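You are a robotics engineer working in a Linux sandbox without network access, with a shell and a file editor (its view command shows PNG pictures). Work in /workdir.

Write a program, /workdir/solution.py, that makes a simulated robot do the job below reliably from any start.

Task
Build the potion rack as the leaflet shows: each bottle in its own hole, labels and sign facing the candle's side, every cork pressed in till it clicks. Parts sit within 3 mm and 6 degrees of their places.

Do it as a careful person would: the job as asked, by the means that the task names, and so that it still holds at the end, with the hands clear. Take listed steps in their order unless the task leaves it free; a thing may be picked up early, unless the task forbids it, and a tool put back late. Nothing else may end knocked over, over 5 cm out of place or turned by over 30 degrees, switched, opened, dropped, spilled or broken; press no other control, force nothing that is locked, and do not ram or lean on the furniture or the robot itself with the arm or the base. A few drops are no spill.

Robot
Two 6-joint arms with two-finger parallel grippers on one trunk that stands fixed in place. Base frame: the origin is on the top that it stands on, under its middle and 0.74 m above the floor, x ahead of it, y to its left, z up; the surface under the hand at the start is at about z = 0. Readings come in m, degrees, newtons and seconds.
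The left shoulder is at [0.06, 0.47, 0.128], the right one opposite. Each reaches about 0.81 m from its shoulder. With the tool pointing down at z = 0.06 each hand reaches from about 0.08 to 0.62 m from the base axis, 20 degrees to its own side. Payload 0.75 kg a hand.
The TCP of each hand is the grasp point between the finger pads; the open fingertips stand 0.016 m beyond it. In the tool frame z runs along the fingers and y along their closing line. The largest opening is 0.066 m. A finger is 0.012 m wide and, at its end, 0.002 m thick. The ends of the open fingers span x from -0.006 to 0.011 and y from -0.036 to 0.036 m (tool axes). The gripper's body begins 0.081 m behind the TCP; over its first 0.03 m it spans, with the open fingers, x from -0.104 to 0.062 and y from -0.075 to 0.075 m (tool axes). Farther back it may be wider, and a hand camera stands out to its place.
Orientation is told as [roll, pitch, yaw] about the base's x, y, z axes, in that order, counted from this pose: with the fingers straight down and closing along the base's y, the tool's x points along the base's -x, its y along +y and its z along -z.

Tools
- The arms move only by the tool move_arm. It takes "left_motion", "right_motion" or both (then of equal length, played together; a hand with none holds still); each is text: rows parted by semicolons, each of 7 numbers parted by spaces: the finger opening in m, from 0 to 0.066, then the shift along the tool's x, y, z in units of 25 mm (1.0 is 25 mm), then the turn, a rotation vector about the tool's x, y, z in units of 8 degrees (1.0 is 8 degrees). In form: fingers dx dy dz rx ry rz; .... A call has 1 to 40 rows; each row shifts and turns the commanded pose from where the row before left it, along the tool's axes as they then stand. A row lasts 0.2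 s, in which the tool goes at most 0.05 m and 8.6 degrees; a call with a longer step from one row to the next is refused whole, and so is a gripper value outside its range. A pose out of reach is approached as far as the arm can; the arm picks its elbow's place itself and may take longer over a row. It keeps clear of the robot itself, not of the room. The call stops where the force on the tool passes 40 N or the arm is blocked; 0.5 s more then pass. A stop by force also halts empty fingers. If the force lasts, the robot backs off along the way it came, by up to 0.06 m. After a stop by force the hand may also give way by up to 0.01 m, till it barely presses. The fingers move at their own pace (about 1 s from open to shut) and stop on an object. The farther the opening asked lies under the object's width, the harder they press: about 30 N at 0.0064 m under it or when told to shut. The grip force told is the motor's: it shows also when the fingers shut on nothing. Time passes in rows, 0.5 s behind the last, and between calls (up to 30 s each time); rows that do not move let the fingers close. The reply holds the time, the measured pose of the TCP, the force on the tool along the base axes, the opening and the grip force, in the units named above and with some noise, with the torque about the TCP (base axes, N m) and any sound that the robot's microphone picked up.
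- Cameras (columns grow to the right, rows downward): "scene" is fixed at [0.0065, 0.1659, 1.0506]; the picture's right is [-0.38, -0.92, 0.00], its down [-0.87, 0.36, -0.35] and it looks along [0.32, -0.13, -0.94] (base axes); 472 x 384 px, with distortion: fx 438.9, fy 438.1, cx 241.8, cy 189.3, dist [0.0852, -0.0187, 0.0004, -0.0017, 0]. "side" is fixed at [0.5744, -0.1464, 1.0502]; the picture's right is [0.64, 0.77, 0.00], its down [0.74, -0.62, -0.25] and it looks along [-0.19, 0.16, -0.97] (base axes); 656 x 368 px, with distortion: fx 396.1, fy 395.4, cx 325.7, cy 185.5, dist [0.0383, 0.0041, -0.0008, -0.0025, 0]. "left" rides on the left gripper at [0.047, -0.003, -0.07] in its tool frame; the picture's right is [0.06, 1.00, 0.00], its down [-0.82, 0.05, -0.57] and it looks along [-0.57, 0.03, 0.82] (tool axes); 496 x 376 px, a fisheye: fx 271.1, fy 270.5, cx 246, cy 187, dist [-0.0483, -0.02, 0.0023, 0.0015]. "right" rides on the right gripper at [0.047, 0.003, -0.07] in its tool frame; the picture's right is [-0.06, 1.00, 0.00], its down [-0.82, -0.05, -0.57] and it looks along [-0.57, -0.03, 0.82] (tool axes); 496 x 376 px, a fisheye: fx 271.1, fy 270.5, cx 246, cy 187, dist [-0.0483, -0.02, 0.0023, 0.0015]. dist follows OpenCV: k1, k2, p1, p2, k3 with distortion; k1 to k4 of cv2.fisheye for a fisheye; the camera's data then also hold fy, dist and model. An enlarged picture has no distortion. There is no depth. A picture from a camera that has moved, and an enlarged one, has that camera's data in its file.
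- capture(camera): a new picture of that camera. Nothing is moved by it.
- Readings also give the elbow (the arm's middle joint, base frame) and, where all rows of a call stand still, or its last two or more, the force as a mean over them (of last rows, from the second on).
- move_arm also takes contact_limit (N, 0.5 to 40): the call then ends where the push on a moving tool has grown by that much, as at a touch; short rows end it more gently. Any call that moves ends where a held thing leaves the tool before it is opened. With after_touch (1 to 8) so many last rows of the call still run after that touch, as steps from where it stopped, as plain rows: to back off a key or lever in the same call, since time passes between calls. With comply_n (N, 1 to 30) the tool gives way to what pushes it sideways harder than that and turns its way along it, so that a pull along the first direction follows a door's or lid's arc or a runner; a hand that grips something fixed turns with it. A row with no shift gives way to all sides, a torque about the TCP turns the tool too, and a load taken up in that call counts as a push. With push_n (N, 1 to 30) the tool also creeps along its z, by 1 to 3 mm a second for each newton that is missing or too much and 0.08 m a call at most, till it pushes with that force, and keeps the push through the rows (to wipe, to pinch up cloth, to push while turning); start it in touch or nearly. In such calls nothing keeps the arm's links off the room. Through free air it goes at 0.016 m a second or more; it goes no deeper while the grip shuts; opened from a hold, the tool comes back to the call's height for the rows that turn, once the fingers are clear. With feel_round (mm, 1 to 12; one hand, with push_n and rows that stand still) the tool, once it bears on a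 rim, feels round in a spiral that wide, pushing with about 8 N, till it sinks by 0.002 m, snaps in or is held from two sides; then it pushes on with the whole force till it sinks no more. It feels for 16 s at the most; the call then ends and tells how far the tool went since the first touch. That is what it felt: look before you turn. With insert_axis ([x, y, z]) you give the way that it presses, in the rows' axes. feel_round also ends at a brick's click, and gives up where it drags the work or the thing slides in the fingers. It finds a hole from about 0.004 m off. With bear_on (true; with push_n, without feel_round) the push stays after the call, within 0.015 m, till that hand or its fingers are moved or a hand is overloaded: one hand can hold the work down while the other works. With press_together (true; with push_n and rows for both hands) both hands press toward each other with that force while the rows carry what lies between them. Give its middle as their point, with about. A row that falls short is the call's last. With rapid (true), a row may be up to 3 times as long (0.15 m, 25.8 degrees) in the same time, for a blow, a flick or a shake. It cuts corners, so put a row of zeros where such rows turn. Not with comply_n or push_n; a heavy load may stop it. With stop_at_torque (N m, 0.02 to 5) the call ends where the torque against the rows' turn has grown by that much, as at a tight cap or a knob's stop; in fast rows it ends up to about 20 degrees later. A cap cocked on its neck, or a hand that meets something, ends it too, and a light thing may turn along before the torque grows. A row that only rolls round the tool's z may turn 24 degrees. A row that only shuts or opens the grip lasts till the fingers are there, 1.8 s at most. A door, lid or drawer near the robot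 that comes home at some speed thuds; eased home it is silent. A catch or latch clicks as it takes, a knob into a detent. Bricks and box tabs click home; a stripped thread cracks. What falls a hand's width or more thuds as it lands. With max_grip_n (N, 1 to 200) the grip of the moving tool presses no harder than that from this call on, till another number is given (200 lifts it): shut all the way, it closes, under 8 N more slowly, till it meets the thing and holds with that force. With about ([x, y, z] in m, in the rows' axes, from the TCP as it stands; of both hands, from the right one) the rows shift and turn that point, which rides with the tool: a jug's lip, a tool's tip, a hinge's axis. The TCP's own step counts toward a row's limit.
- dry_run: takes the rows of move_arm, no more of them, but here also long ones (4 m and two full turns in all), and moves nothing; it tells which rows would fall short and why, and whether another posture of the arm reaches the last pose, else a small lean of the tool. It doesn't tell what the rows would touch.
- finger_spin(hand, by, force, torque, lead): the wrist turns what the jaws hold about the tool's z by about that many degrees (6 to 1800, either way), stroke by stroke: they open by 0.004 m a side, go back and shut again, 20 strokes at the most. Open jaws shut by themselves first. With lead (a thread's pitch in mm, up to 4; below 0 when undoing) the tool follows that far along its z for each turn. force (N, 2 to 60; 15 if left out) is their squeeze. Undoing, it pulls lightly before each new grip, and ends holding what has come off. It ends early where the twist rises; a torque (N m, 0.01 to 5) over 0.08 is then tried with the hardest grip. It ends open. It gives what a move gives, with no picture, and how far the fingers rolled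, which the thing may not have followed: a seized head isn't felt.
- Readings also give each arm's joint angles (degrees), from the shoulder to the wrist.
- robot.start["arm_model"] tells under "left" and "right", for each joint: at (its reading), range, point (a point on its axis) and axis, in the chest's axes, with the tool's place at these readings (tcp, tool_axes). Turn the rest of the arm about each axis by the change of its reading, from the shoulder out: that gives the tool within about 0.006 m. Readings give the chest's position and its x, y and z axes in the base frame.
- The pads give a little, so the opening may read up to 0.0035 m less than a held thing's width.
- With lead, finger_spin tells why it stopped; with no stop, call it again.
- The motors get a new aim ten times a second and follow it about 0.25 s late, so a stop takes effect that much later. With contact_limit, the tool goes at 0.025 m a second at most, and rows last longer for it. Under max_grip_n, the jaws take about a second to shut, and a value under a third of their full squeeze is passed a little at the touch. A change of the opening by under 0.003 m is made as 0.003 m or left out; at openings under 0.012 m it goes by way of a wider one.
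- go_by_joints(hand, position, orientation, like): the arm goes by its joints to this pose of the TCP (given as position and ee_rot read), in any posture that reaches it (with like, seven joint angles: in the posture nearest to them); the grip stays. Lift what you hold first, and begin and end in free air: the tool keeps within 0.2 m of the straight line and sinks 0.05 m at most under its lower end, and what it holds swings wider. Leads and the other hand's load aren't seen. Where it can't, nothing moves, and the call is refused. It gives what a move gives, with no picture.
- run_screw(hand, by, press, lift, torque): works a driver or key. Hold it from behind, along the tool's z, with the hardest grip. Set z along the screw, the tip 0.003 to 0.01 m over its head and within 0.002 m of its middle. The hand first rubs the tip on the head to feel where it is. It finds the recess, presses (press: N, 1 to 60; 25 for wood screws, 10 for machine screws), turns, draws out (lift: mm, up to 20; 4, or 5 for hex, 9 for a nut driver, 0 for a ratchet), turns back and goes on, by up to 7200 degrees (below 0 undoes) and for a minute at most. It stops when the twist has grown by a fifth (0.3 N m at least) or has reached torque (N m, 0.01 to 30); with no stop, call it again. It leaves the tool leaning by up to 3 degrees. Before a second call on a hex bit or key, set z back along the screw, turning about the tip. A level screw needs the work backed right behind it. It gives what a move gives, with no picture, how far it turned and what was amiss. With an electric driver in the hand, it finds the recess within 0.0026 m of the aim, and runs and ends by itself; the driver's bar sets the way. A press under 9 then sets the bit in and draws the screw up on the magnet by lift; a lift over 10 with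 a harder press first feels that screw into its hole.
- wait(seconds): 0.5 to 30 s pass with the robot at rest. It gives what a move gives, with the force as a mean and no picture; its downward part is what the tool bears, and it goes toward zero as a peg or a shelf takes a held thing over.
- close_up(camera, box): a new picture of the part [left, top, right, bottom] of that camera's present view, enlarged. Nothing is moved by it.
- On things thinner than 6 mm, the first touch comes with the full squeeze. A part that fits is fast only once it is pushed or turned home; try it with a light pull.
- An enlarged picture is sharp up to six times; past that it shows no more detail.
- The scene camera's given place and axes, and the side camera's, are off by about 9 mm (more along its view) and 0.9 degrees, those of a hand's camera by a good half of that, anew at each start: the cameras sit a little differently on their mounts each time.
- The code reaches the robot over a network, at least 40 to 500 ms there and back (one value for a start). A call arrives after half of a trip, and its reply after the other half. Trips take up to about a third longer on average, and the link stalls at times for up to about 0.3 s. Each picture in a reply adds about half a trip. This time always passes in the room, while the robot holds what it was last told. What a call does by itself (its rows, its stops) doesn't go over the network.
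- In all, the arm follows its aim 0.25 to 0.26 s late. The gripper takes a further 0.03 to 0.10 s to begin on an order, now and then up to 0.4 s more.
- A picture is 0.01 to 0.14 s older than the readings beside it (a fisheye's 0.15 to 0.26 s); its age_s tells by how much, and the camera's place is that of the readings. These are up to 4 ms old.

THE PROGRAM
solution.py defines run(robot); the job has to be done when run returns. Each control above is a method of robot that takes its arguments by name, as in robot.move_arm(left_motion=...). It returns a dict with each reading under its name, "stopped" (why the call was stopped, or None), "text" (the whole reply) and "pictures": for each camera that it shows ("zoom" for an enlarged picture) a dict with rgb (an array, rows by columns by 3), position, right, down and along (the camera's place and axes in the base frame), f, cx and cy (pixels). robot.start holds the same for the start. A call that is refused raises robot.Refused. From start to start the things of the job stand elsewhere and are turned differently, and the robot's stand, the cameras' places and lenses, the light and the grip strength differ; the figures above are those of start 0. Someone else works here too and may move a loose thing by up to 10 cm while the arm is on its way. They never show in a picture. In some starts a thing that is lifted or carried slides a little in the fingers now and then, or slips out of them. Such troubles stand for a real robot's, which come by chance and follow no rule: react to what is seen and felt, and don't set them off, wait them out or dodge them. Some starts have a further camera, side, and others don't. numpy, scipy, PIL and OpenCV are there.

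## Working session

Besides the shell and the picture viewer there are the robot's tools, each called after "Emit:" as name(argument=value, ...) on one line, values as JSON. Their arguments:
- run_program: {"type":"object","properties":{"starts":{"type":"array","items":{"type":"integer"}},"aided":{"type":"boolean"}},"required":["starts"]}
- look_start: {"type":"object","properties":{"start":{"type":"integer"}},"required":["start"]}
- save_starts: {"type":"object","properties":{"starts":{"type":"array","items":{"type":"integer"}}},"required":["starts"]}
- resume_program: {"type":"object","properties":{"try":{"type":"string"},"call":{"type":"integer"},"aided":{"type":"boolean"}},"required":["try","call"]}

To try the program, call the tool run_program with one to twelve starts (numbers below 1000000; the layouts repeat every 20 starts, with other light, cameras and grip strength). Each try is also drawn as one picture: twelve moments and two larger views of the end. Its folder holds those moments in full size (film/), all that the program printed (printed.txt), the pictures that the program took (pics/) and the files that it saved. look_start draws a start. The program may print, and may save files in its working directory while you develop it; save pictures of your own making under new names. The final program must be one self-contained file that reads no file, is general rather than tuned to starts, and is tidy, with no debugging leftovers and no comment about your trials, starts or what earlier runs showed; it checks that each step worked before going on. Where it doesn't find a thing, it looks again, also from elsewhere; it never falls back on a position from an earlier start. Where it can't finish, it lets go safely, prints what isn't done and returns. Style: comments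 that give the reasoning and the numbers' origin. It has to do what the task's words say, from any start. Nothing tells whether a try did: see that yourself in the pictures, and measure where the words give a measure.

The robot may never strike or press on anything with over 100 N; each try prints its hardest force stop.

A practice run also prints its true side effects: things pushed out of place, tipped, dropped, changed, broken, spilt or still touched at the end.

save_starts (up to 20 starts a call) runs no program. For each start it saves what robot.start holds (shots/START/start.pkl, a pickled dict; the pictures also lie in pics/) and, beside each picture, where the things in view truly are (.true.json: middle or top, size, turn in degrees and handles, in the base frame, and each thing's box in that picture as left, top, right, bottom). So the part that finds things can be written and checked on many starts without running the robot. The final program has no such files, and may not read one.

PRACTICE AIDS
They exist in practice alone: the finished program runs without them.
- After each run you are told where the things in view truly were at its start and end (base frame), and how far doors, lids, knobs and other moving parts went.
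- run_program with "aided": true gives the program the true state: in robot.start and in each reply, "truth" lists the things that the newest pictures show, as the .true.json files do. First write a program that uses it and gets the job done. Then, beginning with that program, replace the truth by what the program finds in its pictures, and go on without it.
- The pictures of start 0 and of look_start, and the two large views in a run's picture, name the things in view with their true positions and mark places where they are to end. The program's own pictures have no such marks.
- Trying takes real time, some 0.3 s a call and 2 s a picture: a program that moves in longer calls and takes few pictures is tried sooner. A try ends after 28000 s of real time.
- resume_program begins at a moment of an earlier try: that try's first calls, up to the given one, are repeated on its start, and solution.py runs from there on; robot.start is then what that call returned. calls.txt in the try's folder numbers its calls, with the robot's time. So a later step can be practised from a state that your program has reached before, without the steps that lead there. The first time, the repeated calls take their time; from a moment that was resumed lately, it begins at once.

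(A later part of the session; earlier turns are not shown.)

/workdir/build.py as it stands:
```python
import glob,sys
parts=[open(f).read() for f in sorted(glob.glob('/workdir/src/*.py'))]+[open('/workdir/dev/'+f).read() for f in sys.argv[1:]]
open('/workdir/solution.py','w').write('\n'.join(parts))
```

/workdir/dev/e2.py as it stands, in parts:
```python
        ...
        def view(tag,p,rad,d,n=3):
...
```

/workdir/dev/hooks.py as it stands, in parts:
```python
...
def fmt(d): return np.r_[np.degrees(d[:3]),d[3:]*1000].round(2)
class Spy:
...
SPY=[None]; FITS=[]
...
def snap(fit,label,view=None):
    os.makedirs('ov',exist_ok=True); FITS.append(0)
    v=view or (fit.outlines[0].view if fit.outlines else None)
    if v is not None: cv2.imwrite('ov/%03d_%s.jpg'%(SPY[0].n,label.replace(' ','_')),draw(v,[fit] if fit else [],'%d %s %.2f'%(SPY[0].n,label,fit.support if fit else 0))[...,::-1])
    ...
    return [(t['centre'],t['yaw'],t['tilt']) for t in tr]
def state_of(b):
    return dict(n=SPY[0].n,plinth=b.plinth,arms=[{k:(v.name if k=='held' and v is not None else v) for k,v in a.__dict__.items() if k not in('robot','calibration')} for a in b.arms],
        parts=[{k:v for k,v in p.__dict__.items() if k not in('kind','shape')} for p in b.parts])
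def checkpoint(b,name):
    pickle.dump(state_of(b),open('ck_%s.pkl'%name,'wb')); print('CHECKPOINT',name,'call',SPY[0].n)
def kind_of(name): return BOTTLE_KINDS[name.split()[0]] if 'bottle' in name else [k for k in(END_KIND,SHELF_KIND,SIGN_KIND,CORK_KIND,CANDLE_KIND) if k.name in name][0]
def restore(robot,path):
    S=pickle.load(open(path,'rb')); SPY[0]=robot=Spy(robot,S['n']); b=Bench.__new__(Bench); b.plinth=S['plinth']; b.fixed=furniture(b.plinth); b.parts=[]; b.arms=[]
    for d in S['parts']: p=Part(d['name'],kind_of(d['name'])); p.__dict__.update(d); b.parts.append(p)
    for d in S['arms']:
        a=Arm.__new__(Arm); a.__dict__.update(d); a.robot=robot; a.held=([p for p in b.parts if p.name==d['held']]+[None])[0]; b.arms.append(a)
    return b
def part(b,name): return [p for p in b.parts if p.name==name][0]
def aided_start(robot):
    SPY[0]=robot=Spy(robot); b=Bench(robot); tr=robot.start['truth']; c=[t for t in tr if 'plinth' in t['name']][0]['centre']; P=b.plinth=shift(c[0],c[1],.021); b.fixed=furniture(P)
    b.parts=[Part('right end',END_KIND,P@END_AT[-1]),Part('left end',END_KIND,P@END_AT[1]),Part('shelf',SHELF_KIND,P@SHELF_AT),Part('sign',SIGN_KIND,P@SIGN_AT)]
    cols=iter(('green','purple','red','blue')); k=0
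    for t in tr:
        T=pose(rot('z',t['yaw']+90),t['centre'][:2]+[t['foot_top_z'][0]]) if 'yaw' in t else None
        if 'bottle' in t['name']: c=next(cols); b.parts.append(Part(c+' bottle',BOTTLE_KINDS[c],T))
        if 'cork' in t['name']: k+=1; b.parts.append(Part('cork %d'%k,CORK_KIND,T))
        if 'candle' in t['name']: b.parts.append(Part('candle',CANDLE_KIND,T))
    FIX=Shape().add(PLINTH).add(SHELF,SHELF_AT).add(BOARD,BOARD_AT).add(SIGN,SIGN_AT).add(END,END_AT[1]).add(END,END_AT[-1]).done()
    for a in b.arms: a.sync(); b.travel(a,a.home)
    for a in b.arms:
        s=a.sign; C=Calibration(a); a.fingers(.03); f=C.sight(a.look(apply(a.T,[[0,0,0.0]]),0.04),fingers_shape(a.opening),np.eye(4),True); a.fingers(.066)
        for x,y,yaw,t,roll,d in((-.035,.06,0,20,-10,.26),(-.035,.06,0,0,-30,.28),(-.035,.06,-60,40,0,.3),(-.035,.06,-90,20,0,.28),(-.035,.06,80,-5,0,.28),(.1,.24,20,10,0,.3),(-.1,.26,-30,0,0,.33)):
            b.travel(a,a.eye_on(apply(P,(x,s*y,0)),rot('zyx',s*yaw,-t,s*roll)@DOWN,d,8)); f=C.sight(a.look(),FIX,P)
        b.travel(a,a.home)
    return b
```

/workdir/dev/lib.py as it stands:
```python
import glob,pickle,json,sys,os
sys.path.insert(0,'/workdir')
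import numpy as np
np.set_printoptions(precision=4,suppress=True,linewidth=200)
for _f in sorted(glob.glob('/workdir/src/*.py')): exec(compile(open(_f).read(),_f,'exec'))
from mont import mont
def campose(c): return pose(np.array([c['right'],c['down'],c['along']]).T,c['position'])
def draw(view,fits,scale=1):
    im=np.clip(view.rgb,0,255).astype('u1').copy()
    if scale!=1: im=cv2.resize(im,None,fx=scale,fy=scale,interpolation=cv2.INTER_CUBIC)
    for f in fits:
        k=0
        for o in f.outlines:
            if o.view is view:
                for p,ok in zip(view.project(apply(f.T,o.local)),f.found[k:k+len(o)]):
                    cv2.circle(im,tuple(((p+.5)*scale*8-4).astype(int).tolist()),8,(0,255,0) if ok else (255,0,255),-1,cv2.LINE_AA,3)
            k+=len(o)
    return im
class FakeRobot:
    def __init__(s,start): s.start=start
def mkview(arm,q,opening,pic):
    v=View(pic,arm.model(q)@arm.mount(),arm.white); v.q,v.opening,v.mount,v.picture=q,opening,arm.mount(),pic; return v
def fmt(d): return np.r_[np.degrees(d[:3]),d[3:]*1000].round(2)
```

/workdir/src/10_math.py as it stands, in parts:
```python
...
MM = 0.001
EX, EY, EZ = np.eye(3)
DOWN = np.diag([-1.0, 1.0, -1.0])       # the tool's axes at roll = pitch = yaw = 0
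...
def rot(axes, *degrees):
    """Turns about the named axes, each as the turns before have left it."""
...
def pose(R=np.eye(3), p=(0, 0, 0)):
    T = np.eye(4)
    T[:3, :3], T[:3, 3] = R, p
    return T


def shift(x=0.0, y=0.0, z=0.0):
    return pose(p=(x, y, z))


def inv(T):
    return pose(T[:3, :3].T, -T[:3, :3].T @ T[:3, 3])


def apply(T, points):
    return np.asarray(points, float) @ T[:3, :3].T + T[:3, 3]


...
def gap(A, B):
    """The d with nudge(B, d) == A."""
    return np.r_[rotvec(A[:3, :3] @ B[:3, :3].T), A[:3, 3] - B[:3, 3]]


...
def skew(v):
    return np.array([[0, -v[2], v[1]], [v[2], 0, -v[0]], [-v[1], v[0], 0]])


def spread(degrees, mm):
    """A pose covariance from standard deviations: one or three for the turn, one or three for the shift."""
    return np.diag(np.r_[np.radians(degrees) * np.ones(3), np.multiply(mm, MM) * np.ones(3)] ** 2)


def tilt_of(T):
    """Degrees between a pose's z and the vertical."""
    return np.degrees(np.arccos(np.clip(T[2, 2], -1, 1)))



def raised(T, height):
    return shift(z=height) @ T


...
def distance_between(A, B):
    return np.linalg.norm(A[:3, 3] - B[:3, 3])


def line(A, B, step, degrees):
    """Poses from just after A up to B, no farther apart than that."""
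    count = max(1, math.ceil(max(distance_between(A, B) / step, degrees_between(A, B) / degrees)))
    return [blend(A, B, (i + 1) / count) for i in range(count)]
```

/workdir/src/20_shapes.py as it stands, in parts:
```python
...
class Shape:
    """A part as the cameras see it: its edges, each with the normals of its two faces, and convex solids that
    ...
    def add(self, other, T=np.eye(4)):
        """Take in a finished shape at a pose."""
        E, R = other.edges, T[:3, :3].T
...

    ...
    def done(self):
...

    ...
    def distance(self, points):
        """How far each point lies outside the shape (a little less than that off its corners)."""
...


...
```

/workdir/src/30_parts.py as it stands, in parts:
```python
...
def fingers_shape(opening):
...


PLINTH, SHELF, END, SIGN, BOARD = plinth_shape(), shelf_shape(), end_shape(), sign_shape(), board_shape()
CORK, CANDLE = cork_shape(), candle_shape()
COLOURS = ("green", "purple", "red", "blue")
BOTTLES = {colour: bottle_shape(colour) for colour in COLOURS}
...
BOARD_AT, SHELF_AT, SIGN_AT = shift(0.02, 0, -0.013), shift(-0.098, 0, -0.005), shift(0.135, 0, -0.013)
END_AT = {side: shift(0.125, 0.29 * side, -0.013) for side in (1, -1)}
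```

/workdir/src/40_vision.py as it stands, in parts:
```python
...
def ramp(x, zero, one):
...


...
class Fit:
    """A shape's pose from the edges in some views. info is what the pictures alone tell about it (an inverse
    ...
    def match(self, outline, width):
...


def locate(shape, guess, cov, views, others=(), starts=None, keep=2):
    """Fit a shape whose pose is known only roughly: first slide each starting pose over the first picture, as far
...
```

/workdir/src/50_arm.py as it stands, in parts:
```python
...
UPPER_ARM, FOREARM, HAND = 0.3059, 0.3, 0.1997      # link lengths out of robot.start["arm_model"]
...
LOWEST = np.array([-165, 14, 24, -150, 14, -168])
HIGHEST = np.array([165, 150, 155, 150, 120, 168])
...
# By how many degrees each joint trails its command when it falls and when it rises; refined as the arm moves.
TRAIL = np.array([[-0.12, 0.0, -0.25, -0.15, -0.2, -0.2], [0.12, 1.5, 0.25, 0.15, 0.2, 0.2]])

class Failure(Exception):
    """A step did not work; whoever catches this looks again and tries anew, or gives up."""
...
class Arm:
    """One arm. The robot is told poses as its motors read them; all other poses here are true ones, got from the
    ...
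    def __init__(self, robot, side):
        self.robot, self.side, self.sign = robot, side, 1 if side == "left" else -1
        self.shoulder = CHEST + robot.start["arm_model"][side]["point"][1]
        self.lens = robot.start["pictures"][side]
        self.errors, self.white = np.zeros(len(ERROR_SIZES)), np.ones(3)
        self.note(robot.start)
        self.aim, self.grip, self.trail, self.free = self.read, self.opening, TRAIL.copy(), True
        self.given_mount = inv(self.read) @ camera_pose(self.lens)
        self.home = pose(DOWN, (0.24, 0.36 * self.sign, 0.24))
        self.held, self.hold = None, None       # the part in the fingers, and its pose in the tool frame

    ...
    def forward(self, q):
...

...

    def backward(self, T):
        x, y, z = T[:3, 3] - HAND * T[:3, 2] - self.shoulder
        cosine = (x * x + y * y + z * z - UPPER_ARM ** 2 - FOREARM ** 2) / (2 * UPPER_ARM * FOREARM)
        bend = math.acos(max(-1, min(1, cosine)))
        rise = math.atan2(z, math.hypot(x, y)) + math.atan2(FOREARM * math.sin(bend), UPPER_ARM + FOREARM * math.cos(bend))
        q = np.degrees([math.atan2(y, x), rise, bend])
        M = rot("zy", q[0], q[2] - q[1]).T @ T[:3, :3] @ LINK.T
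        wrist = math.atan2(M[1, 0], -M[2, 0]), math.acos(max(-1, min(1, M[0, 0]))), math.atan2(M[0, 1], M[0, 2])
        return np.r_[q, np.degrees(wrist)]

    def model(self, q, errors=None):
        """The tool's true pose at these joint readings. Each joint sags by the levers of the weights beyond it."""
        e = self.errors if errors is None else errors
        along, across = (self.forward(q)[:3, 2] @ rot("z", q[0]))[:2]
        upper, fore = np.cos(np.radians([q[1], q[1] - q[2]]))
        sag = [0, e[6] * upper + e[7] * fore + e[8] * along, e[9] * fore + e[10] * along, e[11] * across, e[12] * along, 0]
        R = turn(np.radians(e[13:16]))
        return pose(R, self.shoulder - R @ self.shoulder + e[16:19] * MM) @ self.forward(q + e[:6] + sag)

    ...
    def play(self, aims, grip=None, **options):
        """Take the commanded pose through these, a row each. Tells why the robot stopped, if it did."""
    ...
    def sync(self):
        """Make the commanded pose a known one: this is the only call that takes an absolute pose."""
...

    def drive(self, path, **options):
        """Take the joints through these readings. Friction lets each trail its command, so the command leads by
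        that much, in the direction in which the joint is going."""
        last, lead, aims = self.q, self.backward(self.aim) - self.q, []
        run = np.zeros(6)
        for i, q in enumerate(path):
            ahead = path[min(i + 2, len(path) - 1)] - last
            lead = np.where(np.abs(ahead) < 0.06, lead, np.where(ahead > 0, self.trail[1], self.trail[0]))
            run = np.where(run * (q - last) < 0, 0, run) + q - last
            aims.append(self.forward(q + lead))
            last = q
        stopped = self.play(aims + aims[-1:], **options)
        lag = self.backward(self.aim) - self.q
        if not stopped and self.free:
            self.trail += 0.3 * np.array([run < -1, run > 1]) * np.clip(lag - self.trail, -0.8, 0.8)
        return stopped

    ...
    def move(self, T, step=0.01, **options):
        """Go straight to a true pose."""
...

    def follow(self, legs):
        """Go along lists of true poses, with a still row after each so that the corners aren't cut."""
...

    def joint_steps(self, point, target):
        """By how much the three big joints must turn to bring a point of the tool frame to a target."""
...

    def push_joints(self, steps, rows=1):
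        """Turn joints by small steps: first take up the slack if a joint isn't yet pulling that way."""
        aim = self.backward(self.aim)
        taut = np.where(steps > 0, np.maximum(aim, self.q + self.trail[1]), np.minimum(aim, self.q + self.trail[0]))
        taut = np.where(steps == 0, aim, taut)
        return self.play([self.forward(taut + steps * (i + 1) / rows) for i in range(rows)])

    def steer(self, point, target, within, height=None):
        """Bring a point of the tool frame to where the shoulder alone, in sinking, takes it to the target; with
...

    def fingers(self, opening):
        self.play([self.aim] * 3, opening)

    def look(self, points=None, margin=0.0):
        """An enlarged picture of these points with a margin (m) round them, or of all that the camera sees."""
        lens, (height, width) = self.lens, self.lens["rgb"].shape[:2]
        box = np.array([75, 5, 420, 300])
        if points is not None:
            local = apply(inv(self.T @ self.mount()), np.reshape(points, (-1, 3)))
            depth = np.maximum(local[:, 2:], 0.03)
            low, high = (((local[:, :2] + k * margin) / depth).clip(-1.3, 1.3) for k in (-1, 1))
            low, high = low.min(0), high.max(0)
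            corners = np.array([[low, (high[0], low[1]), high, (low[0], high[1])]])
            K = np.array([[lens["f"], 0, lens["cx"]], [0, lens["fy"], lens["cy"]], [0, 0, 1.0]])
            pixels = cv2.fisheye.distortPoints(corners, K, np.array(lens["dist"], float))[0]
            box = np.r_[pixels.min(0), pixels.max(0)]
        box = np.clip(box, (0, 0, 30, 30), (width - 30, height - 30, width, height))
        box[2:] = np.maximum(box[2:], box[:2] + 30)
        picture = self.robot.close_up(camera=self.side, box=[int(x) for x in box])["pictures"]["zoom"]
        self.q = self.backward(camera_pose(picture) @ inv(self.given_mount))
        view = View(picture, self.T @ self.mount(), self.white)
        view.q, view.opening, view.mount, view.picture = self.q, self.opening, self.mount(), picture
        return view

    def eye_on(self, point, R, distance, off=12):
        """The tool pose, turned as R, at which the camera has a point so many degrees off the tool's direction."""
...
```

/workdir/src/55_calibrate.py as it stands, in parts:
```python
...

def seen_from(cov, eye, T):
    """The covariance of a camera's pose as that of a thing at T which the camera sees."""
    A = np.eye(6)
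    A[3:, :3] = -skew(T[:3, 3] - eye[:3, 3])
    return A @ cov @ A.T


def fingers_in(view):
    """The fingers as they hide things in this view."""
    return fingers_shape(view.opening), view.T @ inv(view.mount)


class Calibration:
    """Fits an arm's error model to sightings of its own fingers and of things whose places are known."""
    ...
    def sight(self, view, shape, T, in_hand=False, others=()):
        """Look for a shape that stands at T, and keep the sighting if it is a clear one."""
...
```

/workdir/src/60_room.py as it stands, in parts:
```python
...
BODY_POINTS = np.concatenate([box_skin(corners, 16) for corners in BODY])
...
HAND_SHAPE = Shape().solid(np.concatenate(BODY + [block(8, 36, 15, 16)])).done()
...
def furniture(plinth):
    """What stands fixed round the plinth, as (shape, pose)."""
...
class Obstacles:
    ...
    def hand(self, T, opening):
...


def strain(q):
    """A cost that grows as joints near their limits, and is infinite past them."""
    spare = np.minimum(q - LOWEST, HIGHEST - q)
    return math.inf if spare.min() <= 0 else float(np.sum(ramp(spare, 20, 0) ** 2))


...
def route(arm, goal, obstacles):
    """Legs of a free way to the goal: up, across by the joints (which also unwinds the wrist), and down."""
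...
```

Emit:
resume_program(try="012_start0", call=55, aided=true)

```text
start 0: the program ran to its end; ended at 170 s after 68 calls; force stops 0; side effects: po end1 is still touched; picture: runs/016_start0/film.png
truly, at the start (base frame, m): rack end middle [0.46, 0.275, 0.069], turned -90.0 degrees; rack end middle [0.46, -0.305, 0.069], turned -90.0 degrees; holed shelf middle [0.237, -0.015, 0.018], turned -90.0 degrees; potion bottle middle [0.574, 0.299, 0.033], turned -45.0 degrees; potion bottle middle [0.211, -0.394, 0.033], turned -139.0 degrees; potion bottle middle [0.264, 0.26, 0.041], turned 153.0 degrees; potion bottle middle [0.486, -0.163, 0.041], turned -86.0 degrees; potions sign middle [0.47, -0.015, 0.027], turned -90.0 degrees; resin candle middle [0.563, -0.291, 0.03], turned 22.0 degrees; cork stopper middle [0.171, -0.088, 0.01], turned 13.0 degrees; cork stopper middle [0.219, -0.275, 0.018], turned 14.0 degrees; cork stopper middle [0.374, 0.2, 0.018], turned 121.0 degrees; cork stopper middle [0.305, -0.228, 0.018], turned 58.0 degrees; potion rack plinth middle [0.335, -0.015, 0.015], turned -90.0 degrees; potion project board middle [0.355, -0.015, 0.008], turned -90.0 degrees; potion leaflet middle [0.616, -0.015, 0.133], turned -90.0 degrees
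truly, at the end (base frame, m): rack end middle [0.46, 0.275, 0.069], turned -90.0 degrees; rack end middle [0.343, -0.117, 0.112], turned -90.0 degrees; holed shelf middle [0.237, -0.015, 0.018], turned -90.0 degrees; potion bottle middle [0.574, 0.299, 0.033], turned -45.0 degrees; potion bottle middle [0.211, -0.394, 0.033], turned -139.0 degrees; potion bottle middle [0.264, 0.26, 0.041], turned 153.0 degrees; potion bottle middle [0.486, -0.163, 0.041], turned -86.0 degrees; potions sign middle [0.47, -0.015, 0.027], turned -90.0 degrees; resin candle middle [0.563, -0.291, 0.03], turned 22.0 degrees; cork stopper middle [0.171, -0.088, 0.01], turned 13.0 degrees; cork stopper middle [0.219, -0.275, 0.018], turned 14.0 degrees; cork stopper middle [0.374, 0.2, 0.018], turned 121.0 degrees; cork stopper middle [0.305, -0.228, 0.018], turned 58.0 degrees; potion rack plinth middle [0.335, -0.015, 0.015], turned -90.0 degrees; potion project board middle [0.355, -0.015, 0.008], turned -90.0 degrees; purple t-shirt middle [0.333, 0.479, 0.032], its own corners (two of the hem, then the upper outer ends) [[0.254, 0.475, 0.001], [0.326, 0.483, 0.001], [0.382, 0.381, 0.001], [0.278, 0.556, 0.001]], the middle of its top edge [0.417, 0.457, 0.005], 20% lying open
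joint 2 lag [-0.08  2.44  0.06  0.21 -0.17  0.09]
 lag  [-0.12 -0.08  0.01  0.02  0.08  0.08  0.01  0.02  0.06  0.01 -0.32 -0.32]
 move [0.28 0.34 0.35 0.44 0.48 0.58 0.75 0.83 0.9  1.05 1.47 1.58]
 others [-0.    0.37  1.58  0.11 -0.37 -0.02]
joint 2 lag [-0.08  2.07 -0.32  0.1   0.2   0.11]
 lag  [-0.45 -0.42 -0.56 -0.57 -0.55 -0.62 -0.67 -0.38 -0.58 -0.56 -0.66 -0.45 -0.47 -0.64 -0.67 -0.62 -0.71 -0.68 -0.51 -0.68 -0.47 -0.24]
 move [ 0.03 -0.1  -0.06 -0.15 -0.28 -0.3  -0.36 -0.74 -0.65 -0.76 -0.76 -1.08 -1.15 -1.08 -1.15 -1.31 -1.31 -1.44 -1.71 -1.64 -1.95 -2.28]
 others [-0.05  0.25 -2.28  0.    0.39  0.03]
joint 2 lag [-0.03  1.82 -0.24  0.1  -0.2   0.08]
 lag  [-0.2  -0.13 -0.3  -0.27 -0.21 -0.14 -0.08 -0.03  0.05 -0.31 -0.22 -0.08 -0.19 -0.11 -0.15 -0.32 -0.22 -0.16 -0.21 -0.21]
 move [0.06 0.09 0.36 0.43 0.47 0.49 0.54 0.59 0.61 1.07 1.08 1.04 1.25 1.27 1.41 1.68 1.68 1.72 1.87 1.97]
 others [ 0.04  0.27  1.97  0.03 -0.41  0.05]
joint 1 lag [-0.07  1.55 -0.21  0.07  0.22  0.03]
 lag  [1.48 1.33 1.22 1.12 1.02 0.93 0.79 0.75 0.68 0.56 0.49 0.4 ]
 move [-0.03  0.02  0.03  0.02  0.03  0.01  0.05 -0.01 -0.04 -0.01 -0.05 -0.05]
 others [ 0.01 -0.05  0.13 -0.04  0.04 -0.08]
```

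```bash
cd /workdir && cat > dev/e5.py <<'E'
def run(robot):
    b=restore(robot,'/workdir/runs/012_start0/ck_hover.pkl'); a=b.arms[0]; a.trail=TRAIL.copy(); a.free=False
    G=raised(a.T,.03); a.move(raised(G,.035)); a.move(G)
    for j,st,n in((2,0,5),(2,.1,10),(2,-.1,16)):
        aim=a.backward(a.aim); p0=a.read[:3,3].copy(); out=[]; print('joint',j,'lag',(aim-a.q).round(2))
        for k in range(n):
            aim[j]+=st; a.play([a.forward(aim)]); print((1000*(a.read[:3,3]-p0)@rot('z',a.q[0])).round(1),a.reply['right_ee_rot'],a.reply['right_joint angles'],a.q[[1,2,4]].round(2))
E
python build.py hooks.py e5.py
```

```text
(no output)
```

Emit:
resume_program(try="012_start0", call=55)

```text
start 0: the program ran to its end; ended at 141 s after 33 calls; force stops 0; side effects: po end1 is still touched; picture: runs/017_start0/film.png
truly, at the start (base frame, m): rack end middle [0.46, 0.275, 0.069], turned -90.0 degrees; rack end middle [0.46, -0.305, 0.069], turned -90.0 degrees; holed shelf middle [0.237, -0.015, 0.018], turned -90.0 degrees; potion bottle middle [0.574, 0.299, 0.033], turned -45.0 degrees; potion bottle middle [0.211, -0.394, 0.033], turned -139.0 degrees; potion bottle middle [0.264, 0.26, 0.041], turned 153.0 degrees; potion bottle middle [0.486, -0.163, 0.041], turned -86.0 degrees; potions sign middle [0.47, -0.015, 0.027], turned -90.0 degrees; resin candle middle [0.563, -0.291, 0.03], turned 22.0 degrees; cork stopper middle [0.171, -0.088, 0.01], turned 13.0 degrees; cork stopper middle [0.219, -0.275, 0.018], turned 14.0 degrees; cork stopper middle [0.374, 0.2, 0.018], turned 121.0 degrees; cork stopper middle [0.305, -0.228, 0.018], turned 58.0 degrees; potion rack plinth middle [0.335, -0.015, 0.015], turned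 -90.0 degrees; potion project board middle [0.355, -0.015, 0.008], turned -90.0 degrees; potion leaflet middle [0.616, -0.015, 0.133], turned -90.0 degrees
truly, at the end (base frame, m): rack end middle [0.46, 0.275, 0.069], turned -90.0 degrees; rack end middle [0.348, -0.112, 0.119], turned -90.0 degrees; holed shelf middle [0.237, -0.015, 0.018], turned -90.0 degrees; potion bottle middle [0.574, 0.299, 0.033], turned -45.0 degrees; potion bottle middle [0.211, -0.394, 0.033], turned -139.0 degrees; potion bottle middle [0.264, 0.26, 0.041], turned 153.0 degrees; potion bottle middle [0.486, -0.163, 0.041], turned -86.0 degrees; potions sign middle [0.47, -0.015, 0.027], turned -90.0 degrees; resin candle middle [0.563, -0.291, 0.03], turned 22.0 degrees; cork stopper middle [0.171, -0.088, 0.01], turned 13.0 degrees; cork stopper middle [0.219, -0.275, 0.018], turned 14.0 degrees; cork stopper middle [0.374, 0.2, 0.018], turned 121.0 degrees; cork stopper middle [0.305, -0.228, 0.018], turned 58.0 degrees; potion rack plinth middle [0.335, -0.015, 0.015], turned -90.0 degrees; potion project board middle [0.355, -0.015, 0.008], turned -90.0 degrees; purple t-shirt middle [0.333, 0.479, 0.032], its own corners (two of the hem, then the upper outer ends) [[0.254, 0.475, 0.001], [0.326, 0.483, 0.001], [0.382, 0.381, 0.001], [0.278, 0.556, 0.001]], the middle of its top edge [0.417, 0.457, 0.005], 20% lying open
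2.0, 20.7, 0.0, 80.0, 0.0, 78.0, 52.5] [58.04 68.79 77.97]
[-0.1  0.1 -0.2] [1.0, -0.8, -0.6] [52.0, 20.7, 0.0, 80.1, 0.0, 78.0, 52.5] [58.03 68.83 77.91]
[-1.1  0.1 -1.1] [0.9, -0.7, -0.6] [52.0, 20.7, 0.0, 80.3, 0.0, 77.9, 52.5] [58.1  69.13 77.84]
[-1.5  0.2 -1.4] [0.9, -0.6, -0.6] [52.0, 20.7, 0.0, 80.4, 0.0, 77.9, 52.5] [58.13 69.23 77.83]
[-1.7  0.3 -1.3] [0.8, -0.6, -0.5] [52.0, 20.6, 0.0, 80.4, 0.0, 77.9, 52.5] [58.12 69.19 77.93]
[-2.7  0.3 -1.9] [0.7, -0.5, -0.5] [52.0, 20.6, 0.0, 80.6, 0.0, 77.9, 52.5] [58.19 69.4  77.92]
[-3.2  0.4 -3.2] [0.6, -0.4, -0.5] [52.0, 20.6, 0.0, 80.8, 0.1, 77.8, 52.5] [58.15 69.6  77.83]
[-3.4  0.4 -3.7] [0.6, -0.4, -0.5] [52.0, 20.6, 0.0, 81.0, 0.1, 77.7, 52.5] [58.16 69.71 77.73]
[-3.7  0.4 -3.5] [0.6, -0.4, -0.5] [52.0, 20.6, 0.0, 81.0, 0.1, 77.8, 52.5] [58.23 69.79 77.72]
[-4.5  0.4 -4.1] [0.5, -0.3, -0.5] [52.0, 20.5, 0.0, 81.1, 0.1, 77.8, 52.5] [58.27 69.96 77.73]
joint 2 lag [-0.07  2.09 -0.26  0.05  0.16  0.13]
[-0.1 -0.1  0. ] [0.5, -0.3, -0.5] [52.0, 20.5, 0.0, 81.1, 0.1, 77.8, 52.5] [58.28 69.98 77.72]
[-0.1  0.   0.1] [0.5, -0.3, -0.5] [52.0, 20.5, 0.0, 81.1, 0.1, 77.8, 52.5] [58.3  69.99 77.73]
[-0.1  0.   0.3] [0.5, -0.4, -0.5] [52.0, 20.5, 0.0, 81.1, 0.1, 77.8, 52.5] [58.35 70.02 77.68]
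[ 0.1 -0.   1.7] [0.5, -0.4, -0.5] [52.0, 20.4, 0.0, 80.9, 0.1, 78.0, 52.5] [58.35 69.75 77.96]
[0.3 0.1 2. ] [0.6, -0.4, -0.5] [52.0, 20.4, 0.0, 80.9, 0.1, 78.1, 52.5] [58.38 69.75 77.92]
[0.5 0.2 2.5] [0.6, -0.4, -0.5] [52.0, 20.4, 0.0, 80.9, 0.1, 78.0, 52.5] [58.37 69.63 78.02]
[ 1.2 -0.2  3.5] [0.7, -0.5, -0.5] [52.0, 20.4, 0.0, 80.7, 0.1, 78.1, 52.4] [58.36 69.43 78.08]
[ 1.5 -0.1  4. ] [0.8, -0.5, -0.5] [52.0, 20.4, 0.0, 80.6, 0.1, 78.1, 52.4] [58.38 69.35 78.09]
[2.3 0.  5. ] [1.0, -0.7, -0.5] [52.0, 20.4, 0.0, 80.4, 0.1, 78.1, 52.4] [58.45 69.27 77.96]
[ 2.9 -0.1  6.4] [1.1, -0.7, -0.5] [51.9, 20.3, 0.0, 80.2, 0.1, 78.2, 52.4] [58.44 68.98 78.16]
[ 3.4 -0.1  6.7] [1.2, -0.8, -0.6] [51.9, 20.3, 0.0, 80.2, 0.2, 78.1, 52.4] [58.44 68.94 78.07]
[ 3.5 -0.1  6.8] [1.3, -0.8, -0.6] [51.9, 20.3, 0.0, 80.1, 0.2, 78.1, 52.4] [58.47 68.96 77.99]
[ 3.4 -0.3  7.2] [1.3, -0.8, -0.6] [51.9, 20.3, 0.0, 80.1, 0.2, 78.1, 52.4] [58.51 68.94 78.05]
[ 4.8 -0.3  8.6] [1.5, -1.0, -0.6] [51.9, 20.3, 0.0, 79.9, 0.2, 78.1, 52.4] [58.48 68.63 78.05]
[ 5.8 -0.1  8.9] [1.8, -1.2, -0.6] [51.9, 20.3, 0.0, 79.8, 0.2, 77.8, 52.4] [58.54 68.67 77.71]
[ 6.  -0.2  9. ] [1.8, -1.2, -0.6] [51.9, 20.3, 0.0, 79.8, 0.2, 77.8, 52.4] [58.51 68.61 77.74]
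```

```bash
cd /workdir && python - <<'E'
import re
p='src/50_arm.py'; s=open(p).read()
a=s.index("    def backward(self, T):"); b=s.index("    def model(self")
s=s[:a]+'''    def backward(self, T):
        """The joint readings for a pose, or for a stack of poses."""
        (x, y, z), tool = (T[..., :3, 3] - HAND * T[..., :3, 2] - self.shoulder).T, T[..., :3, :3].T
        cosine = (x * x + y * y + z * z - UPPER_ARM ** 2 - FOREARM ** 2) / (2 * UPPER_ARM * FOREARM)
        bearing, bend = np.arctan2(y, x), np.arccos(np.clip(cosine, -1, 1))
        rise = np.arctan2(z, np.hypot(x, y)) + np.arctan2(FOREARM * np.sin(bend), UPPER_ARM + FOREARM * np.cos(bend))
        c, s = np.cos(bearing), np.sin(bearing)
        out, side = c * tool[:, 0] + s * tool[:, 1], c * tool[:, 1] - s * tool[:, 0]
        c, s = np.cos(bend - rise), np.sin(bend - rise)
        along, up = c * out - s * tool[:, 2], s * out + c * tool[:, 2]      # the tool's axes in the forearm's
        return np.degrees([bearing, rise, bend, np.arctan2(side[2], -up[2]), np.arccos(np.clip(along[2], -1, 1)),
                           np.arctan2(along[1], -along[0])]).T

'''+s[b:]
a=s.index("    def push_joints"); b=s.index("    def fingers(self")
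s=s[:a]+'''    def steer(self, point, target, within, height):
        """Bring a point of the tool frame to a target, within tolerances sideways and in height. Only the big
        joints are used, since those of the wrist stick and then jump by 2 mm."""
        for self.count in range(16):
            error = target - apply(self.T, point)
            if math.hypot(*error[:2]) < within and abs(error[2]) < height:
                return True
            steps, J = self.joint_steps(point, target)
            if abs(steps[1]) * np.linalg.norm(J[:, 1]) < height:     # the shoulder has the most slack: spare it
                steps = np.insert(np.linalg.lstsq(J[:, ::2] * [[1], [1], [0.2]], error * (1, 1, 0.2))[0], 1, 0)
            steps = np.r_[steps * (np.abs(steps) * np.linalg.norm(J, axis=0) > 0.5 * within), 0, 0, 0]
            aim, way = self.backward(self.aim), np.sign(steps)
            slack = np.maximum(way * (self.q + np.where(way > 0, self.trail[1], self.trail[0]) - aim), 0)
            if self.play([self.forward(aim + 0.7 * steps + 0.5 * way * slack)]):
                break
        return False

    def press(self, force, rows, **options):
        """Push straight down with a force for so many rows."""
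        stopped = self.play([self.aim] * rows, push_n=force, insert_axis=(-self.aim[2, :3]).tolist(), **options)
        return stopped

'''+s[b:]
s=s.replace("box = np.array([75, 5, 420, 300])","box = np.array([75, 0, 420, 200])")
s=s.replace("if not stopped and self.free:","if not stopped and free:").replace("def drive(self, path, **options):","def drive(self, path, free=True, **options):").replace("self.aim, self.grip, self.trail, self.free = self.read, self.opening, TRAIL.copy(), True","self.aim, self.grip, self.trail = self.read, self.opening, TRAIL.copy()")
s=s.replace("[[-0.12, 0.0, -0.25, -0.15, -0.2, -0.2], [0.12, 1.5, 0.25, 0.15, 0.2, 0.2]]","[[-0.12, 0.1, -0.5, -0.15, -0.2, -0.2], [0.12, 1.8, 0.05, 0.15, 0.2, 0.2]]")
open(p,'w').write(s)
p='src/55_calibrate.py'; s=open(p).read()
a=s.index("def seen_from"); b=s.index("def fingers_in")
s=s[:a]+s[b:]
s=s.replace("seen_from(","about(")
open(p,'w').write(s)
p='src/10_math.py'; s=open(p).read()
s=s.replace('''def tilt_of(T):''','''def about(cov, pivot, T):
    """A covariance given at the origin and in the axes of the pose pivot, as that of a thing at T fixed to it."""
    A = np.eye(6)
    A[3:, :3] = -skew(T[:3, 3] - pivot[:3, 3])
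    A = A @ np.kron(np.eye(2), pivot[:3, :3])
    return A @ cov @ A.T


def tilt_of(T):''').replace("-1, 1)))\n\n\n\ndef raised","-1, 1)))\n\n\ndef raised")
open(p,'w').write(s)
p='src/60_room.py'; s=open(p).read()
s=s.replace('''    spare = np.minimum(q - LOWEST, HIGHEST - q)
    return math.inf if spare.min() <= 0 else float(np.sum(ramp(spare, 20, 0) ** 2))''','''    spare = np.minimum(q - LOWEST, HIGHEST - q)
    return np.where(spare.min(-1) > 0, np.sum(ramp(spare, 20, 0) ** 2, -1), math.inf)''')
open(p,'w').write(s)
E
cat > src/62_kinds.py <<'E'

# ------------------------------------------------------------------ parts and ways to hold them

PINCH = np.array([2.5, 0, 11]) * MM     # the middle of the patch that grips, 5 mm behind the fingertips
Grasp = collections.namedtuple("Grasp", "T width cost")        # T is the tool's pose in the part's frame
LEANS = (0, 10, -10, 20, -20, 30, -30, 38, -38, 45, -45, 52, -52, 60, -60)


def grasps(point, yaws, width, cost=0.0, leans=LEANS):
    """Grasps at a point (mm), closing along the part's y turned by each yaw, and leaning about that line."""
    turns = [rot("zy", yaw, lean) @ DOWN for yaw in yaws for lean in leans]
    return [Grasp(pose(R, np.multiply(point, MM) - R @ PINCH), width * MM, cost) for R in turns]


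class Kind:
    """entry is how far above its place (mm) a part first meets what takes it, and push the force (N) that sets it
    there. A round part is the same at any yaw."""

    def __init__(self, name, shape, entry, push, ways, is_round=False):
        self.name, self.shape, self.entry, self.push, self.round = name, shape, entry * MM, push, is_round
        self.grasps = [g for g in ways if shape.distance(apply(g.T, BODY_POINTS)).min() > 8 * MM]
        self.turns = np.array([pose(rot("z", yaw)) for yaw in range(0, 360, 15 if is_round else 360)])
        points = np.r_[shape.edges[:, :3], (shape.edges[:, :3] + shape.edges[:, 3:6]) / 2]
        self.skin = points[np.unique((points / 0.005).round(), axis=0, return_index=True)[1]]


SIDES, FACES = (0, 180), (90, 270)
END_KIND = Kind("end", END, 9, 6, grasps((0, 0, 65), SIDES, 6) + grasps((0, 0, 90), SIDES, 6, 1.0))
SHELF_KIND = Kind("shelf", SHELF, 96, 3, grasps((0, 0, 2), SIDES, 15, leans=LEANS[:7]))
SIGN_KIND = Kind("sign", SIGN, 22, 4, grasps((0, 0, 24), FACES, 4))
BOTTLE_KINDS = {c: Kind("bottle", BOTTLES[c], 22, 4, grasps((0, 0, 42), SIDES + FACES, 30)) for c in COLOURS}
CORK_KIND = Kind("cork", CORK, 8, 6, grasps((0, 0, 15), (0,), 19), True)
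CANDLE_KIND = Kind("candle", CANDLE, 8, 4, grasps((0, 0, 32), (0,), 16), True)


class Part:
    """place is its pose in the finished rack, from the middle of the plinth's top; hosts are the parts that take
    it there, if other than the plinth."""

    def __init__(self, name, kind, place, hosts=(), T=None):
        self.name, self.kind, self.shape, self.T = name, kind, kind.shape, T
        self.place, self.hosts, self.placed = shift(*np.multiply(place, MM)), hosts, False

    @property
    def middle(self):
        return apply(self.T, self.shape.middle)


def kit(plinth):
    """The parts in the leaflet's order. The bottles run from left to right as in COLOURS, 46 mm apart."""
    ends = [Part(name + " end", END_KIND, (12, 97 * side, -9), T=plinth @ END_AT[side])
            for name, side in (("right", -1), ("left", 1))]
    shelf = Part("shelf", SHELF_KIND, (12, 0, 18), ends, plinth @ SHELF_AT)
    bottles = [Part(c + " bottle", BOTTLE_KINDS[c], (12, 69 - 46 * i, 0), [shelf]) for i, c in enumerate(COLOURS)]
    corks = [Part(f"cork of the {b.name}", CORK_KIND, b.place[:3, 3] / MM + (0, 0, 58), [b]) for b in bottles]
    sign = Part("sign", SIGN_KIND, (12, 0, 92), ends, plinth @ SIGN_AT)
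    return [*ends, shelf, *bottles, *corks, sign, Part("candle", CANDLE_KIND, (-29, -62, -8))]
E
cat > src/70_bench.py <<'E'

# ------------------------------------------------------------------ the bench: what stands where

class Bench:
    def __init__(self, robot):
        self.arms = [Arm(robot, "right"), Arm(robot, "left")]
        self.plinth, self.parts, self.fixed = None, [], []

    def lay_out(self, plinth):
        self.plinth, self.parts, self.fixed = plinth, kit(plinth), furniture(plinth)

    def things(self, *but):
        held = [arm.held for arm in self.arms]
        return [(p.shape, p.T) for p in self.parts if p.T is not None and p not in but and p not in held]

    def obstacles(self, arm, *but):
        others = [(HAND_SHAPE, other.T) for other in self.arms if arm and other is not arm]
        return Obstacles(self.fixed + others + self.things(*but))

    def screens(self, arm, view, *but):
        """All that may hide something in this view."""
        held = [(arm.held.shape, arm.T @ arm.hold)] if arm.held is not None and arm.held not in but else []
        return [fingers_in(view)] + held + self.fixed[:2] + self.things(*but)

    def travel(self, arm, goal):
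        """Take one arm to a pose, with the other one out of the way."""
        for other in self.arms:
            if other is not arm and distance_between(other.T, other.home) > 0.05:
                self.go(other, other.home)
        self.go(arm, goal)

    def go(self, arm, goal):
        stopped = arm.follow(route(arm, goal, self.obstacles(arm)))
        if stopped:
            raise Failure(stopped)
E
cat > src/72_plan.py <<'E'

# ------------------------------------------------------------------ choosing hand and grasp

Hold = collections.namedtuple("Hold", "cost T opening")     # T is the part's pose, with the yaw chosen if it is round
Move = collections.namedtuple("Move", "arm grasp start end")


def posture_cost(arm, T):
    """Prefers a tool that points down, on an arm that is well inside its limits."""
    return strain(arm.backward(T)) + (1 + T[..., 2, 2]) * 6


def standoff(part, grasp):
    """How far back along the tool's z the fingertips are clear of the part, with 2 cm to spare."""
    points = apply(inv(grasp.T), part.kind.skin)
    return 0.036 - points[np.abs(points[:, 0]) < 0.035, 2].min()


class Stand:
    """A part at one pose: what it costs each hand to hold it there with each grasp. The part leaves or comes
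    upright by rise, and the hand along its own z."""

    def __init__(self, bench, part, T, rise=0.03, obstacles=None):
        self.part, self.rise, self.known = part, rise, {}
        self.obstacles = obstacles or bench.obstacles(None, part)
        self.poses, self.rough = T @ part.kind.turns, {}
        tools = self.poses @ np.array([g.T for g in part.kind.grasps])[:, None]
        # A round part rolls away unless the fingers close on it level.
        uneven = np.abs(tools[..., 2, 1]) * 10 * part.kind.round
        for arm in bench.arms:
            reach = np.maximum(strain(arm.backward(shift(z=rise) @ tools)), strain(arm.backward(tools @ shift(z=-0.05))))
            self.rough[arm] = posture_cost(arm, tools) + 0.3 * reach + uneven

    def least(self, arm):
        """For each grasp, the cost if nothing were in the way."""
        return self.rough[arm].min(1)

    def hold(self, arm, index):
        if (arm, index) not in self.known:
            grasp, best = self.part.kind.grasps[index], Hold(math.inf, None, None)
            for k in np.argsort(self.rough[arm][index]):
                for play in (16 * MM, 9 * MM):
                    cost, tool = self.rough[arm][index, k] + 0.5 * (play < 0.01), self.poses[k] @ grasp.T
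                    if cost < best.cost:
                        opening = min(grasp.width + play, 0.066)
                        best = min(best, Hold(cost + self.crowding(tool, grasp, opening), self.poses[k], opening),
                                   key=lambda h: h.cost)
            self.known[arm, index] = best
        return self.known[arm, index]

    def crowding(self, tool, grasp, opening):
        back, least = standoff(self.part, grasp), math.inf
        for T in (tool, tool @ shift(z=-back / 2), tool @ shift(z=-back), raised(tool, self.rise)):
            least = min(least, self.obstacles.hand(T, opening))
            if least < 0:
                return math.inf
        return 4 * ramp(least, 8 * MM, 0) ** 2


def best_move(arms, start, end, limit=math.inf):
    """The cheapest way to carry a part from one stand to another in one grasp, as (cost, move)."""
    best, all_grasps = (limit, None), start.part.kind.grasps
    options = [(a + b + g.cost, i, arm) for arm in arms
               for i, (a, b, g) in enumerate(zip(start.least(arm), end.least(arm), all_grasps))]
    for least, i, arm in sorted(options, key=lambda option: option[0]):
        if least >= best[0]:
            break
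        if start.hold(arm, i).cost < best[0]:
            cost = start.hold(arm, i).cost + end.hold(arm, i).cost + all_grasps[i].cost
            if cost < best[0]:
                best = cost, Move(arm, all_grasps[i], start.hold(arm, i), end.hold(arm, i))
    return best
E
cat > src/75_hands.py <<'E'

# ------------------------------------------------------------------ picking up and setting in

def must(stopped):
    if stopped:
        raise Failure(stopped)


def pictures_of(arm, points, margin):
    """One enlarged picture of the points, or one of each end if they spread far along the rack."""
    y = points[:, 1] - points[:, 1].mean()
    groups = [points[y < -0.04], points[y > 0.04]] if np.ptp(y) > 0.18 else [points]
    return [arm.look(group, margin) for group in groups]


def measure_hold(bench, arm, views, doubt):
    """Find how the part sits in the fingers; doubt is a covariance at the pinch, in the tool's axes."""
    part, T = arm.held, arm.T @ arm.hold
    fit = locate(part.shape, T, about(doubt, arm.T @ shift(*PINCH), T), views, bench.screens(arm, views[0], part))
    snap(fit, 'hold ' + part.name)
    print('   hold', part.name, round(fit.support, 2), fmt(gap(inv(arm.T) @ fit.T, arm.hold)))
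    arm.hold = inv(arm.T) @ fit.T
    return fit


def measure_place(bench, arm, views):
    """Where the held part's place lies as this arm sees it now: from the rack as a whole, then from the parts that
    take it, which have some play."""
    part, placed = arm.held, [p for p in bench.parts if p.placed]
    rack = Shape().add(PLINTH)
    for p in placed:
        rack.add(p.shape, p.place)
    screens = bench.screens(arm, views[0], *placed)
    fit = locate(rack.done(), bench.plinth, spread(0.5, 2.5), views, screens)
    snap(fit, 'rack ' + part.name)
    print('   rack', round(fit.support, 2), fmt(gap(fit.T, bench.plinth)), fmt(np.sqrt(np.diag(fit.cov))))
    goal, offsets = fit.T @ part.place, []
    for host in part.hosts:
        T = fit.T @ host.place
        others = screens + [(p.shape, fit.T @ p.place) for p in placed if p is not host]
        own = Fit(host.shape, T, spread([1.0 if host.kind is END_KIND else 0.3, 0.3, 0.3], 0.5), views, others)
        mouth = EZ * (goal[2, 3] + part.kind.entry - T[2, 3])
        snap(own, 'host ' + host.name)
        print('   host', host.name, round(own.support, 2), (1000 * (apply(own.T, mouth) - apply(T, mouth))).round(2))
        offsets.append((apply(own.T, mouth) - apply(T, mouth)) * (own.support > 0.6))
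    return fit.T, shift(*np.mean(offsets or [np.zeros(3)], axis=0)) @ goal


def pick(bench, move, part):
    arm, grasp = move.arm, move.grasp
    part.T, back = move.start.T, standoff(part, grasp)
    arm.grip = move.start.opening
    bench.travel(arm, part.T @ grasp.T @ shift(z=-back))
    views = pictures_of(arm, apply(part.T, part.shape.points), 0.012)
    fit = locate(part.shape, part.T, spread([1, 1, 2], 3), views, bench.screens(arm, views[0], part))
    snap(fit, 'pre ' + part.name)
    print('   pre', part.name, round(fit.support, 2), fmt(gap(fit.T, part.T)))
    part.T = fit.T
    T = part.T @ grasp.T
    must(arm.move(T @ shift(z=0.012 - back)))
    must(arm.move(T, 0.008))
    e = gap(arm.T, T)
    arm.steer(PINCH, apply(T, PINCH), 1.2 * MM, 1.2 * MM)
    print('   at grasp', fmt(e), arm.count, fmt(gap(arm.T, T)))
    arm.fingers(0)
    if abs(arm.opening - grasp.width + 1.0 * MM) > 2.6 * MM:
        raise Failure("the fingers missed the " + part.name)
    arm.held, arm.hold = part, inv(arm.T) @ part.T
    arm.hold[1, 3] -= apply(arm.hold, apply(grasp.T, PINCH))[1]     # the fingers draw the part to their middle
    must(arm.move(raised(arm.T, 0.035), 0.008))
    measure_hold(bench, arm, pictures_of(arm, apply(arm.T @ arm.hold, part.shape.points), 0.006), spread([1.5, 3, 2], [2, 0.7, 2]))


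def sight_place(bench, arm, yaw, doubt):
    part = arm.held
    mouth = raised(bench.plinth @ part.place, part.kind.entry)
    near = part.shape.points[part.shape.points[:, 2] < 0.012]
    views = pictures_of(arm, np.r_[apply(arm.T @ arm.hold, part.shape.points), apply(mouth, near)], 0.015)
    measure_hold(bench, arm, views, doubt)
    return measure_place(bench, arm, views)[1] @ yaw


def hover(arm, goal, height):
    T = raised(goal, height) @ inv(arm.hold)
    must(arm.move(T, 0.006))
    e = gap(arm.T @ arm.hold, raised(goal, height))
    arm.steer(arm.hold[:3, 3], goal[:3, 3] + EZ * height, 0.5 * MM, 1.5 * MM)
    print('   hover', fmt(e), arm.count, fmt(gap(arm.T @ arm.hold, raised(goal, height))))
E
python - <<'E'
s=open('/workdir/dev/hooks.py').read()
a=s.index("def state_of"); 
s=s[:a]+'''def state_of(b):
    return dict(n=SPY[0].n,plinth=b.plinth,arms=[{k:(v.name if k=='held' and v is not None else v) for k,v in a.__dict__.items() if k not in('robot','calibration')} for a in b.arms],
        parts=[{k:v for k,v in p.__dict__.items() if k not in('kind','shape','hosts','place')} for p in b.parts],extra=getattr(b,'extra',None))
def checkpoint(b,name):
    pickle.dump(state_of(b),open('ck_%s.pkl'%name,'wb')); print('CHECKPOINT',name,'call',SPY[0].n)
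def restore(robot,path):
    S=pickle.load(open(path,'rb')); SPY[0]=robot=Spy(robot,S['n']); b=Bench.__new__(Bench); b.lay_out(S['plinth']); b.arms=[]; b.extra=S['extra']
    for p,d in zip(b.parts,S['parts']): p.__dict__.update(d)
    for d in S['arms']:
        a=Arm.__new__(Arm); a.__dict__.update(d); a.robot=robot; a.held=([p for p in b.parts if p.name==d['held']]+[None])[0]; b.arms.append(a)
    return b
def part(b,name): return [p for p in b.parts if p.name==name][0]
def aided_start(robot,cols=('green','purple','red','blue')):
    SPY[0]=robot=Spy(robot); b=Bench(robot); tr=robot.start['truth']; c=[t for t in tr if 'plinth' in t['name']][0]['centre']; P=shift(c[0],c[1],.021); b.lay_out(P)
    cols=iter(cols); corks=iter([p for p in b.parts if p.kind is CORK_KIND])
    for t in tr:
        T=pose(rot('z',t['yaw']+90),t['centre'][:2]+[t['foot_top_z'][0]]) if 'yaw' in t else None
        if 'bottle' in t['name']: part(b,next(cols)+' bottle').T=T
        if 'cork' in t['name']: next(corks).T=T
        if 'candle' in t['name']: part(b,'candle').T=T
    FIX=Shape().add(PLINTH).add(SHELF,SHELF_AT).add(BOARD,BOARD_AT).add(SIGN,SIGN_AT).add(END,END_AT[1]).add(END,END_AT[-1]).done()
    for a in b.arms: a.sync(); b.go(a,a.home)
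    for a in b.arms:
        s=a.sign; C=Calibration(a); a.fingers(.03); f=C.sight(a.look(apply(a.T,[[0,0,0.0]]),0.04),fingers_shape(a.opening),np.eye(4),True); a.fingers(.066)
        for x,y,yaw,t,roll,d in((-.035,.06,0,20,-10,.26),(-.035,.06,0,0,-30,.28),(-.035,.06,-60,40,0,.3),(-.035,.06,-90,20,0,.28),(-.035,.06,80,-5,0,.28),(.1,.24,20,10,0,.3),(-.1,.26,-30,0,0,.33)):
            b.travel(a,a.eye_on(apply(P,(x,s*y,0)),rot('zyx',s*yaw,-t,s*roll)@DOWN,d,8)); f=C.sight(a.look(),FIX,P); print(round(f.support,2),end=' ')
    print(); return b
def plan1(b,p):
    t=time.time(); c,m=best_move(b.arms,Stand(b,p,p.T),Stand(b,p,b.plinth@p.place,p.kind.entry+.028)); print(p.name,'plan',round(c,2),m and (m.arm.side,Rotation.from_matrix(m.grasp.T[:3,:3]@DOWN).as_euler('ZYX',degrees=True).round(),m.start.opening,m.end.opening),round(time.time()-t,2)); return m
def said(a): return ' | '.join(l for l in a.reply['text'].split('\\n') if not re.match(r'(clock|left_|right_|chest)',l))[:300]
import re
'''
open('/workdir/dev/hooks.py','w').write(s)
E
cat > dev/e6.py <<'E'
def put(b,m,p,release=True):
    a=m.arm; yaw=inv(b.plinth@p.place)@m.end.T
    b.travel(a,raised(m.end.T,p.kind.entry+.028)@inv(a.hold))
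    goal=sight_place(b,a,yaw,spread([.7,2,.7],[1.5,.4,1.5])); hover(a,goal,p.kind.entry+.003); b.extra=goal; checkpoint(b,p.name.replace(' ','_'))
    if not release: return
    q=a.aim.copy(); a.press(p.kind.push,6); print('   pressed',fmt(gap(a.T@a.hold,goal)),fmt(gap(q,a.read)),a.force,said(a))
    if gap(a.T@a.hold,goal)[5]>.003: a.press(10,3,feel_round=3); print('   felt',fmt(gap(a.T@a.hold,goal)),a.force,said(a))
    a.fingers(m.end.opening); a.move(a.T@shift(z=-standoff(p,m.grasp))); a.held=None; p.placed=True; p.T=b.plinth@p.place
def run(robot):
    b=aided_start(robot,('green','purple','red','blue')); checkpoint(b,'cal')
    for p in b.parts[:3]:
        m=plan1(b,p); pick(b,m,p); put(b,m,p,p.name!='shelf')
E
python build.py hooks.py e6.py && cd dev && python - <<'E'
from lib import *
S=pickle.load(open('../shots/0/start.pkl','rb')); a=Arm(FakeRobot(S),'left')
q=np.array([[20,60,70,10,50,-30.],[-50,80,100,-60,90,120]]); T=np.array([a.forward(x) for x in q]); print(a.backward(T),a.backward(T[0]),a.backward(np.array([T,T,T])).shape, a.backward(np.array([T,T,T]))[2,1])
print([len(k.grasps) for k in (END_KIND,SHELF_KIND,SIGN_KIND,CORK_KIND,CANDLE_KIND,BOTTLE_KINDS['red'])])
E
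```

```text
[[ 20.  60.  70.  10.  50. -30.]
 [-50.  80. 100. -60.  90. 120.]] [ 20.  60.  70.  10.  50. -30.] (3, 2, 6) [-50.  80. 100. -60.  90. 120.]
[60, 14, 26, 15, 15, 60]
```

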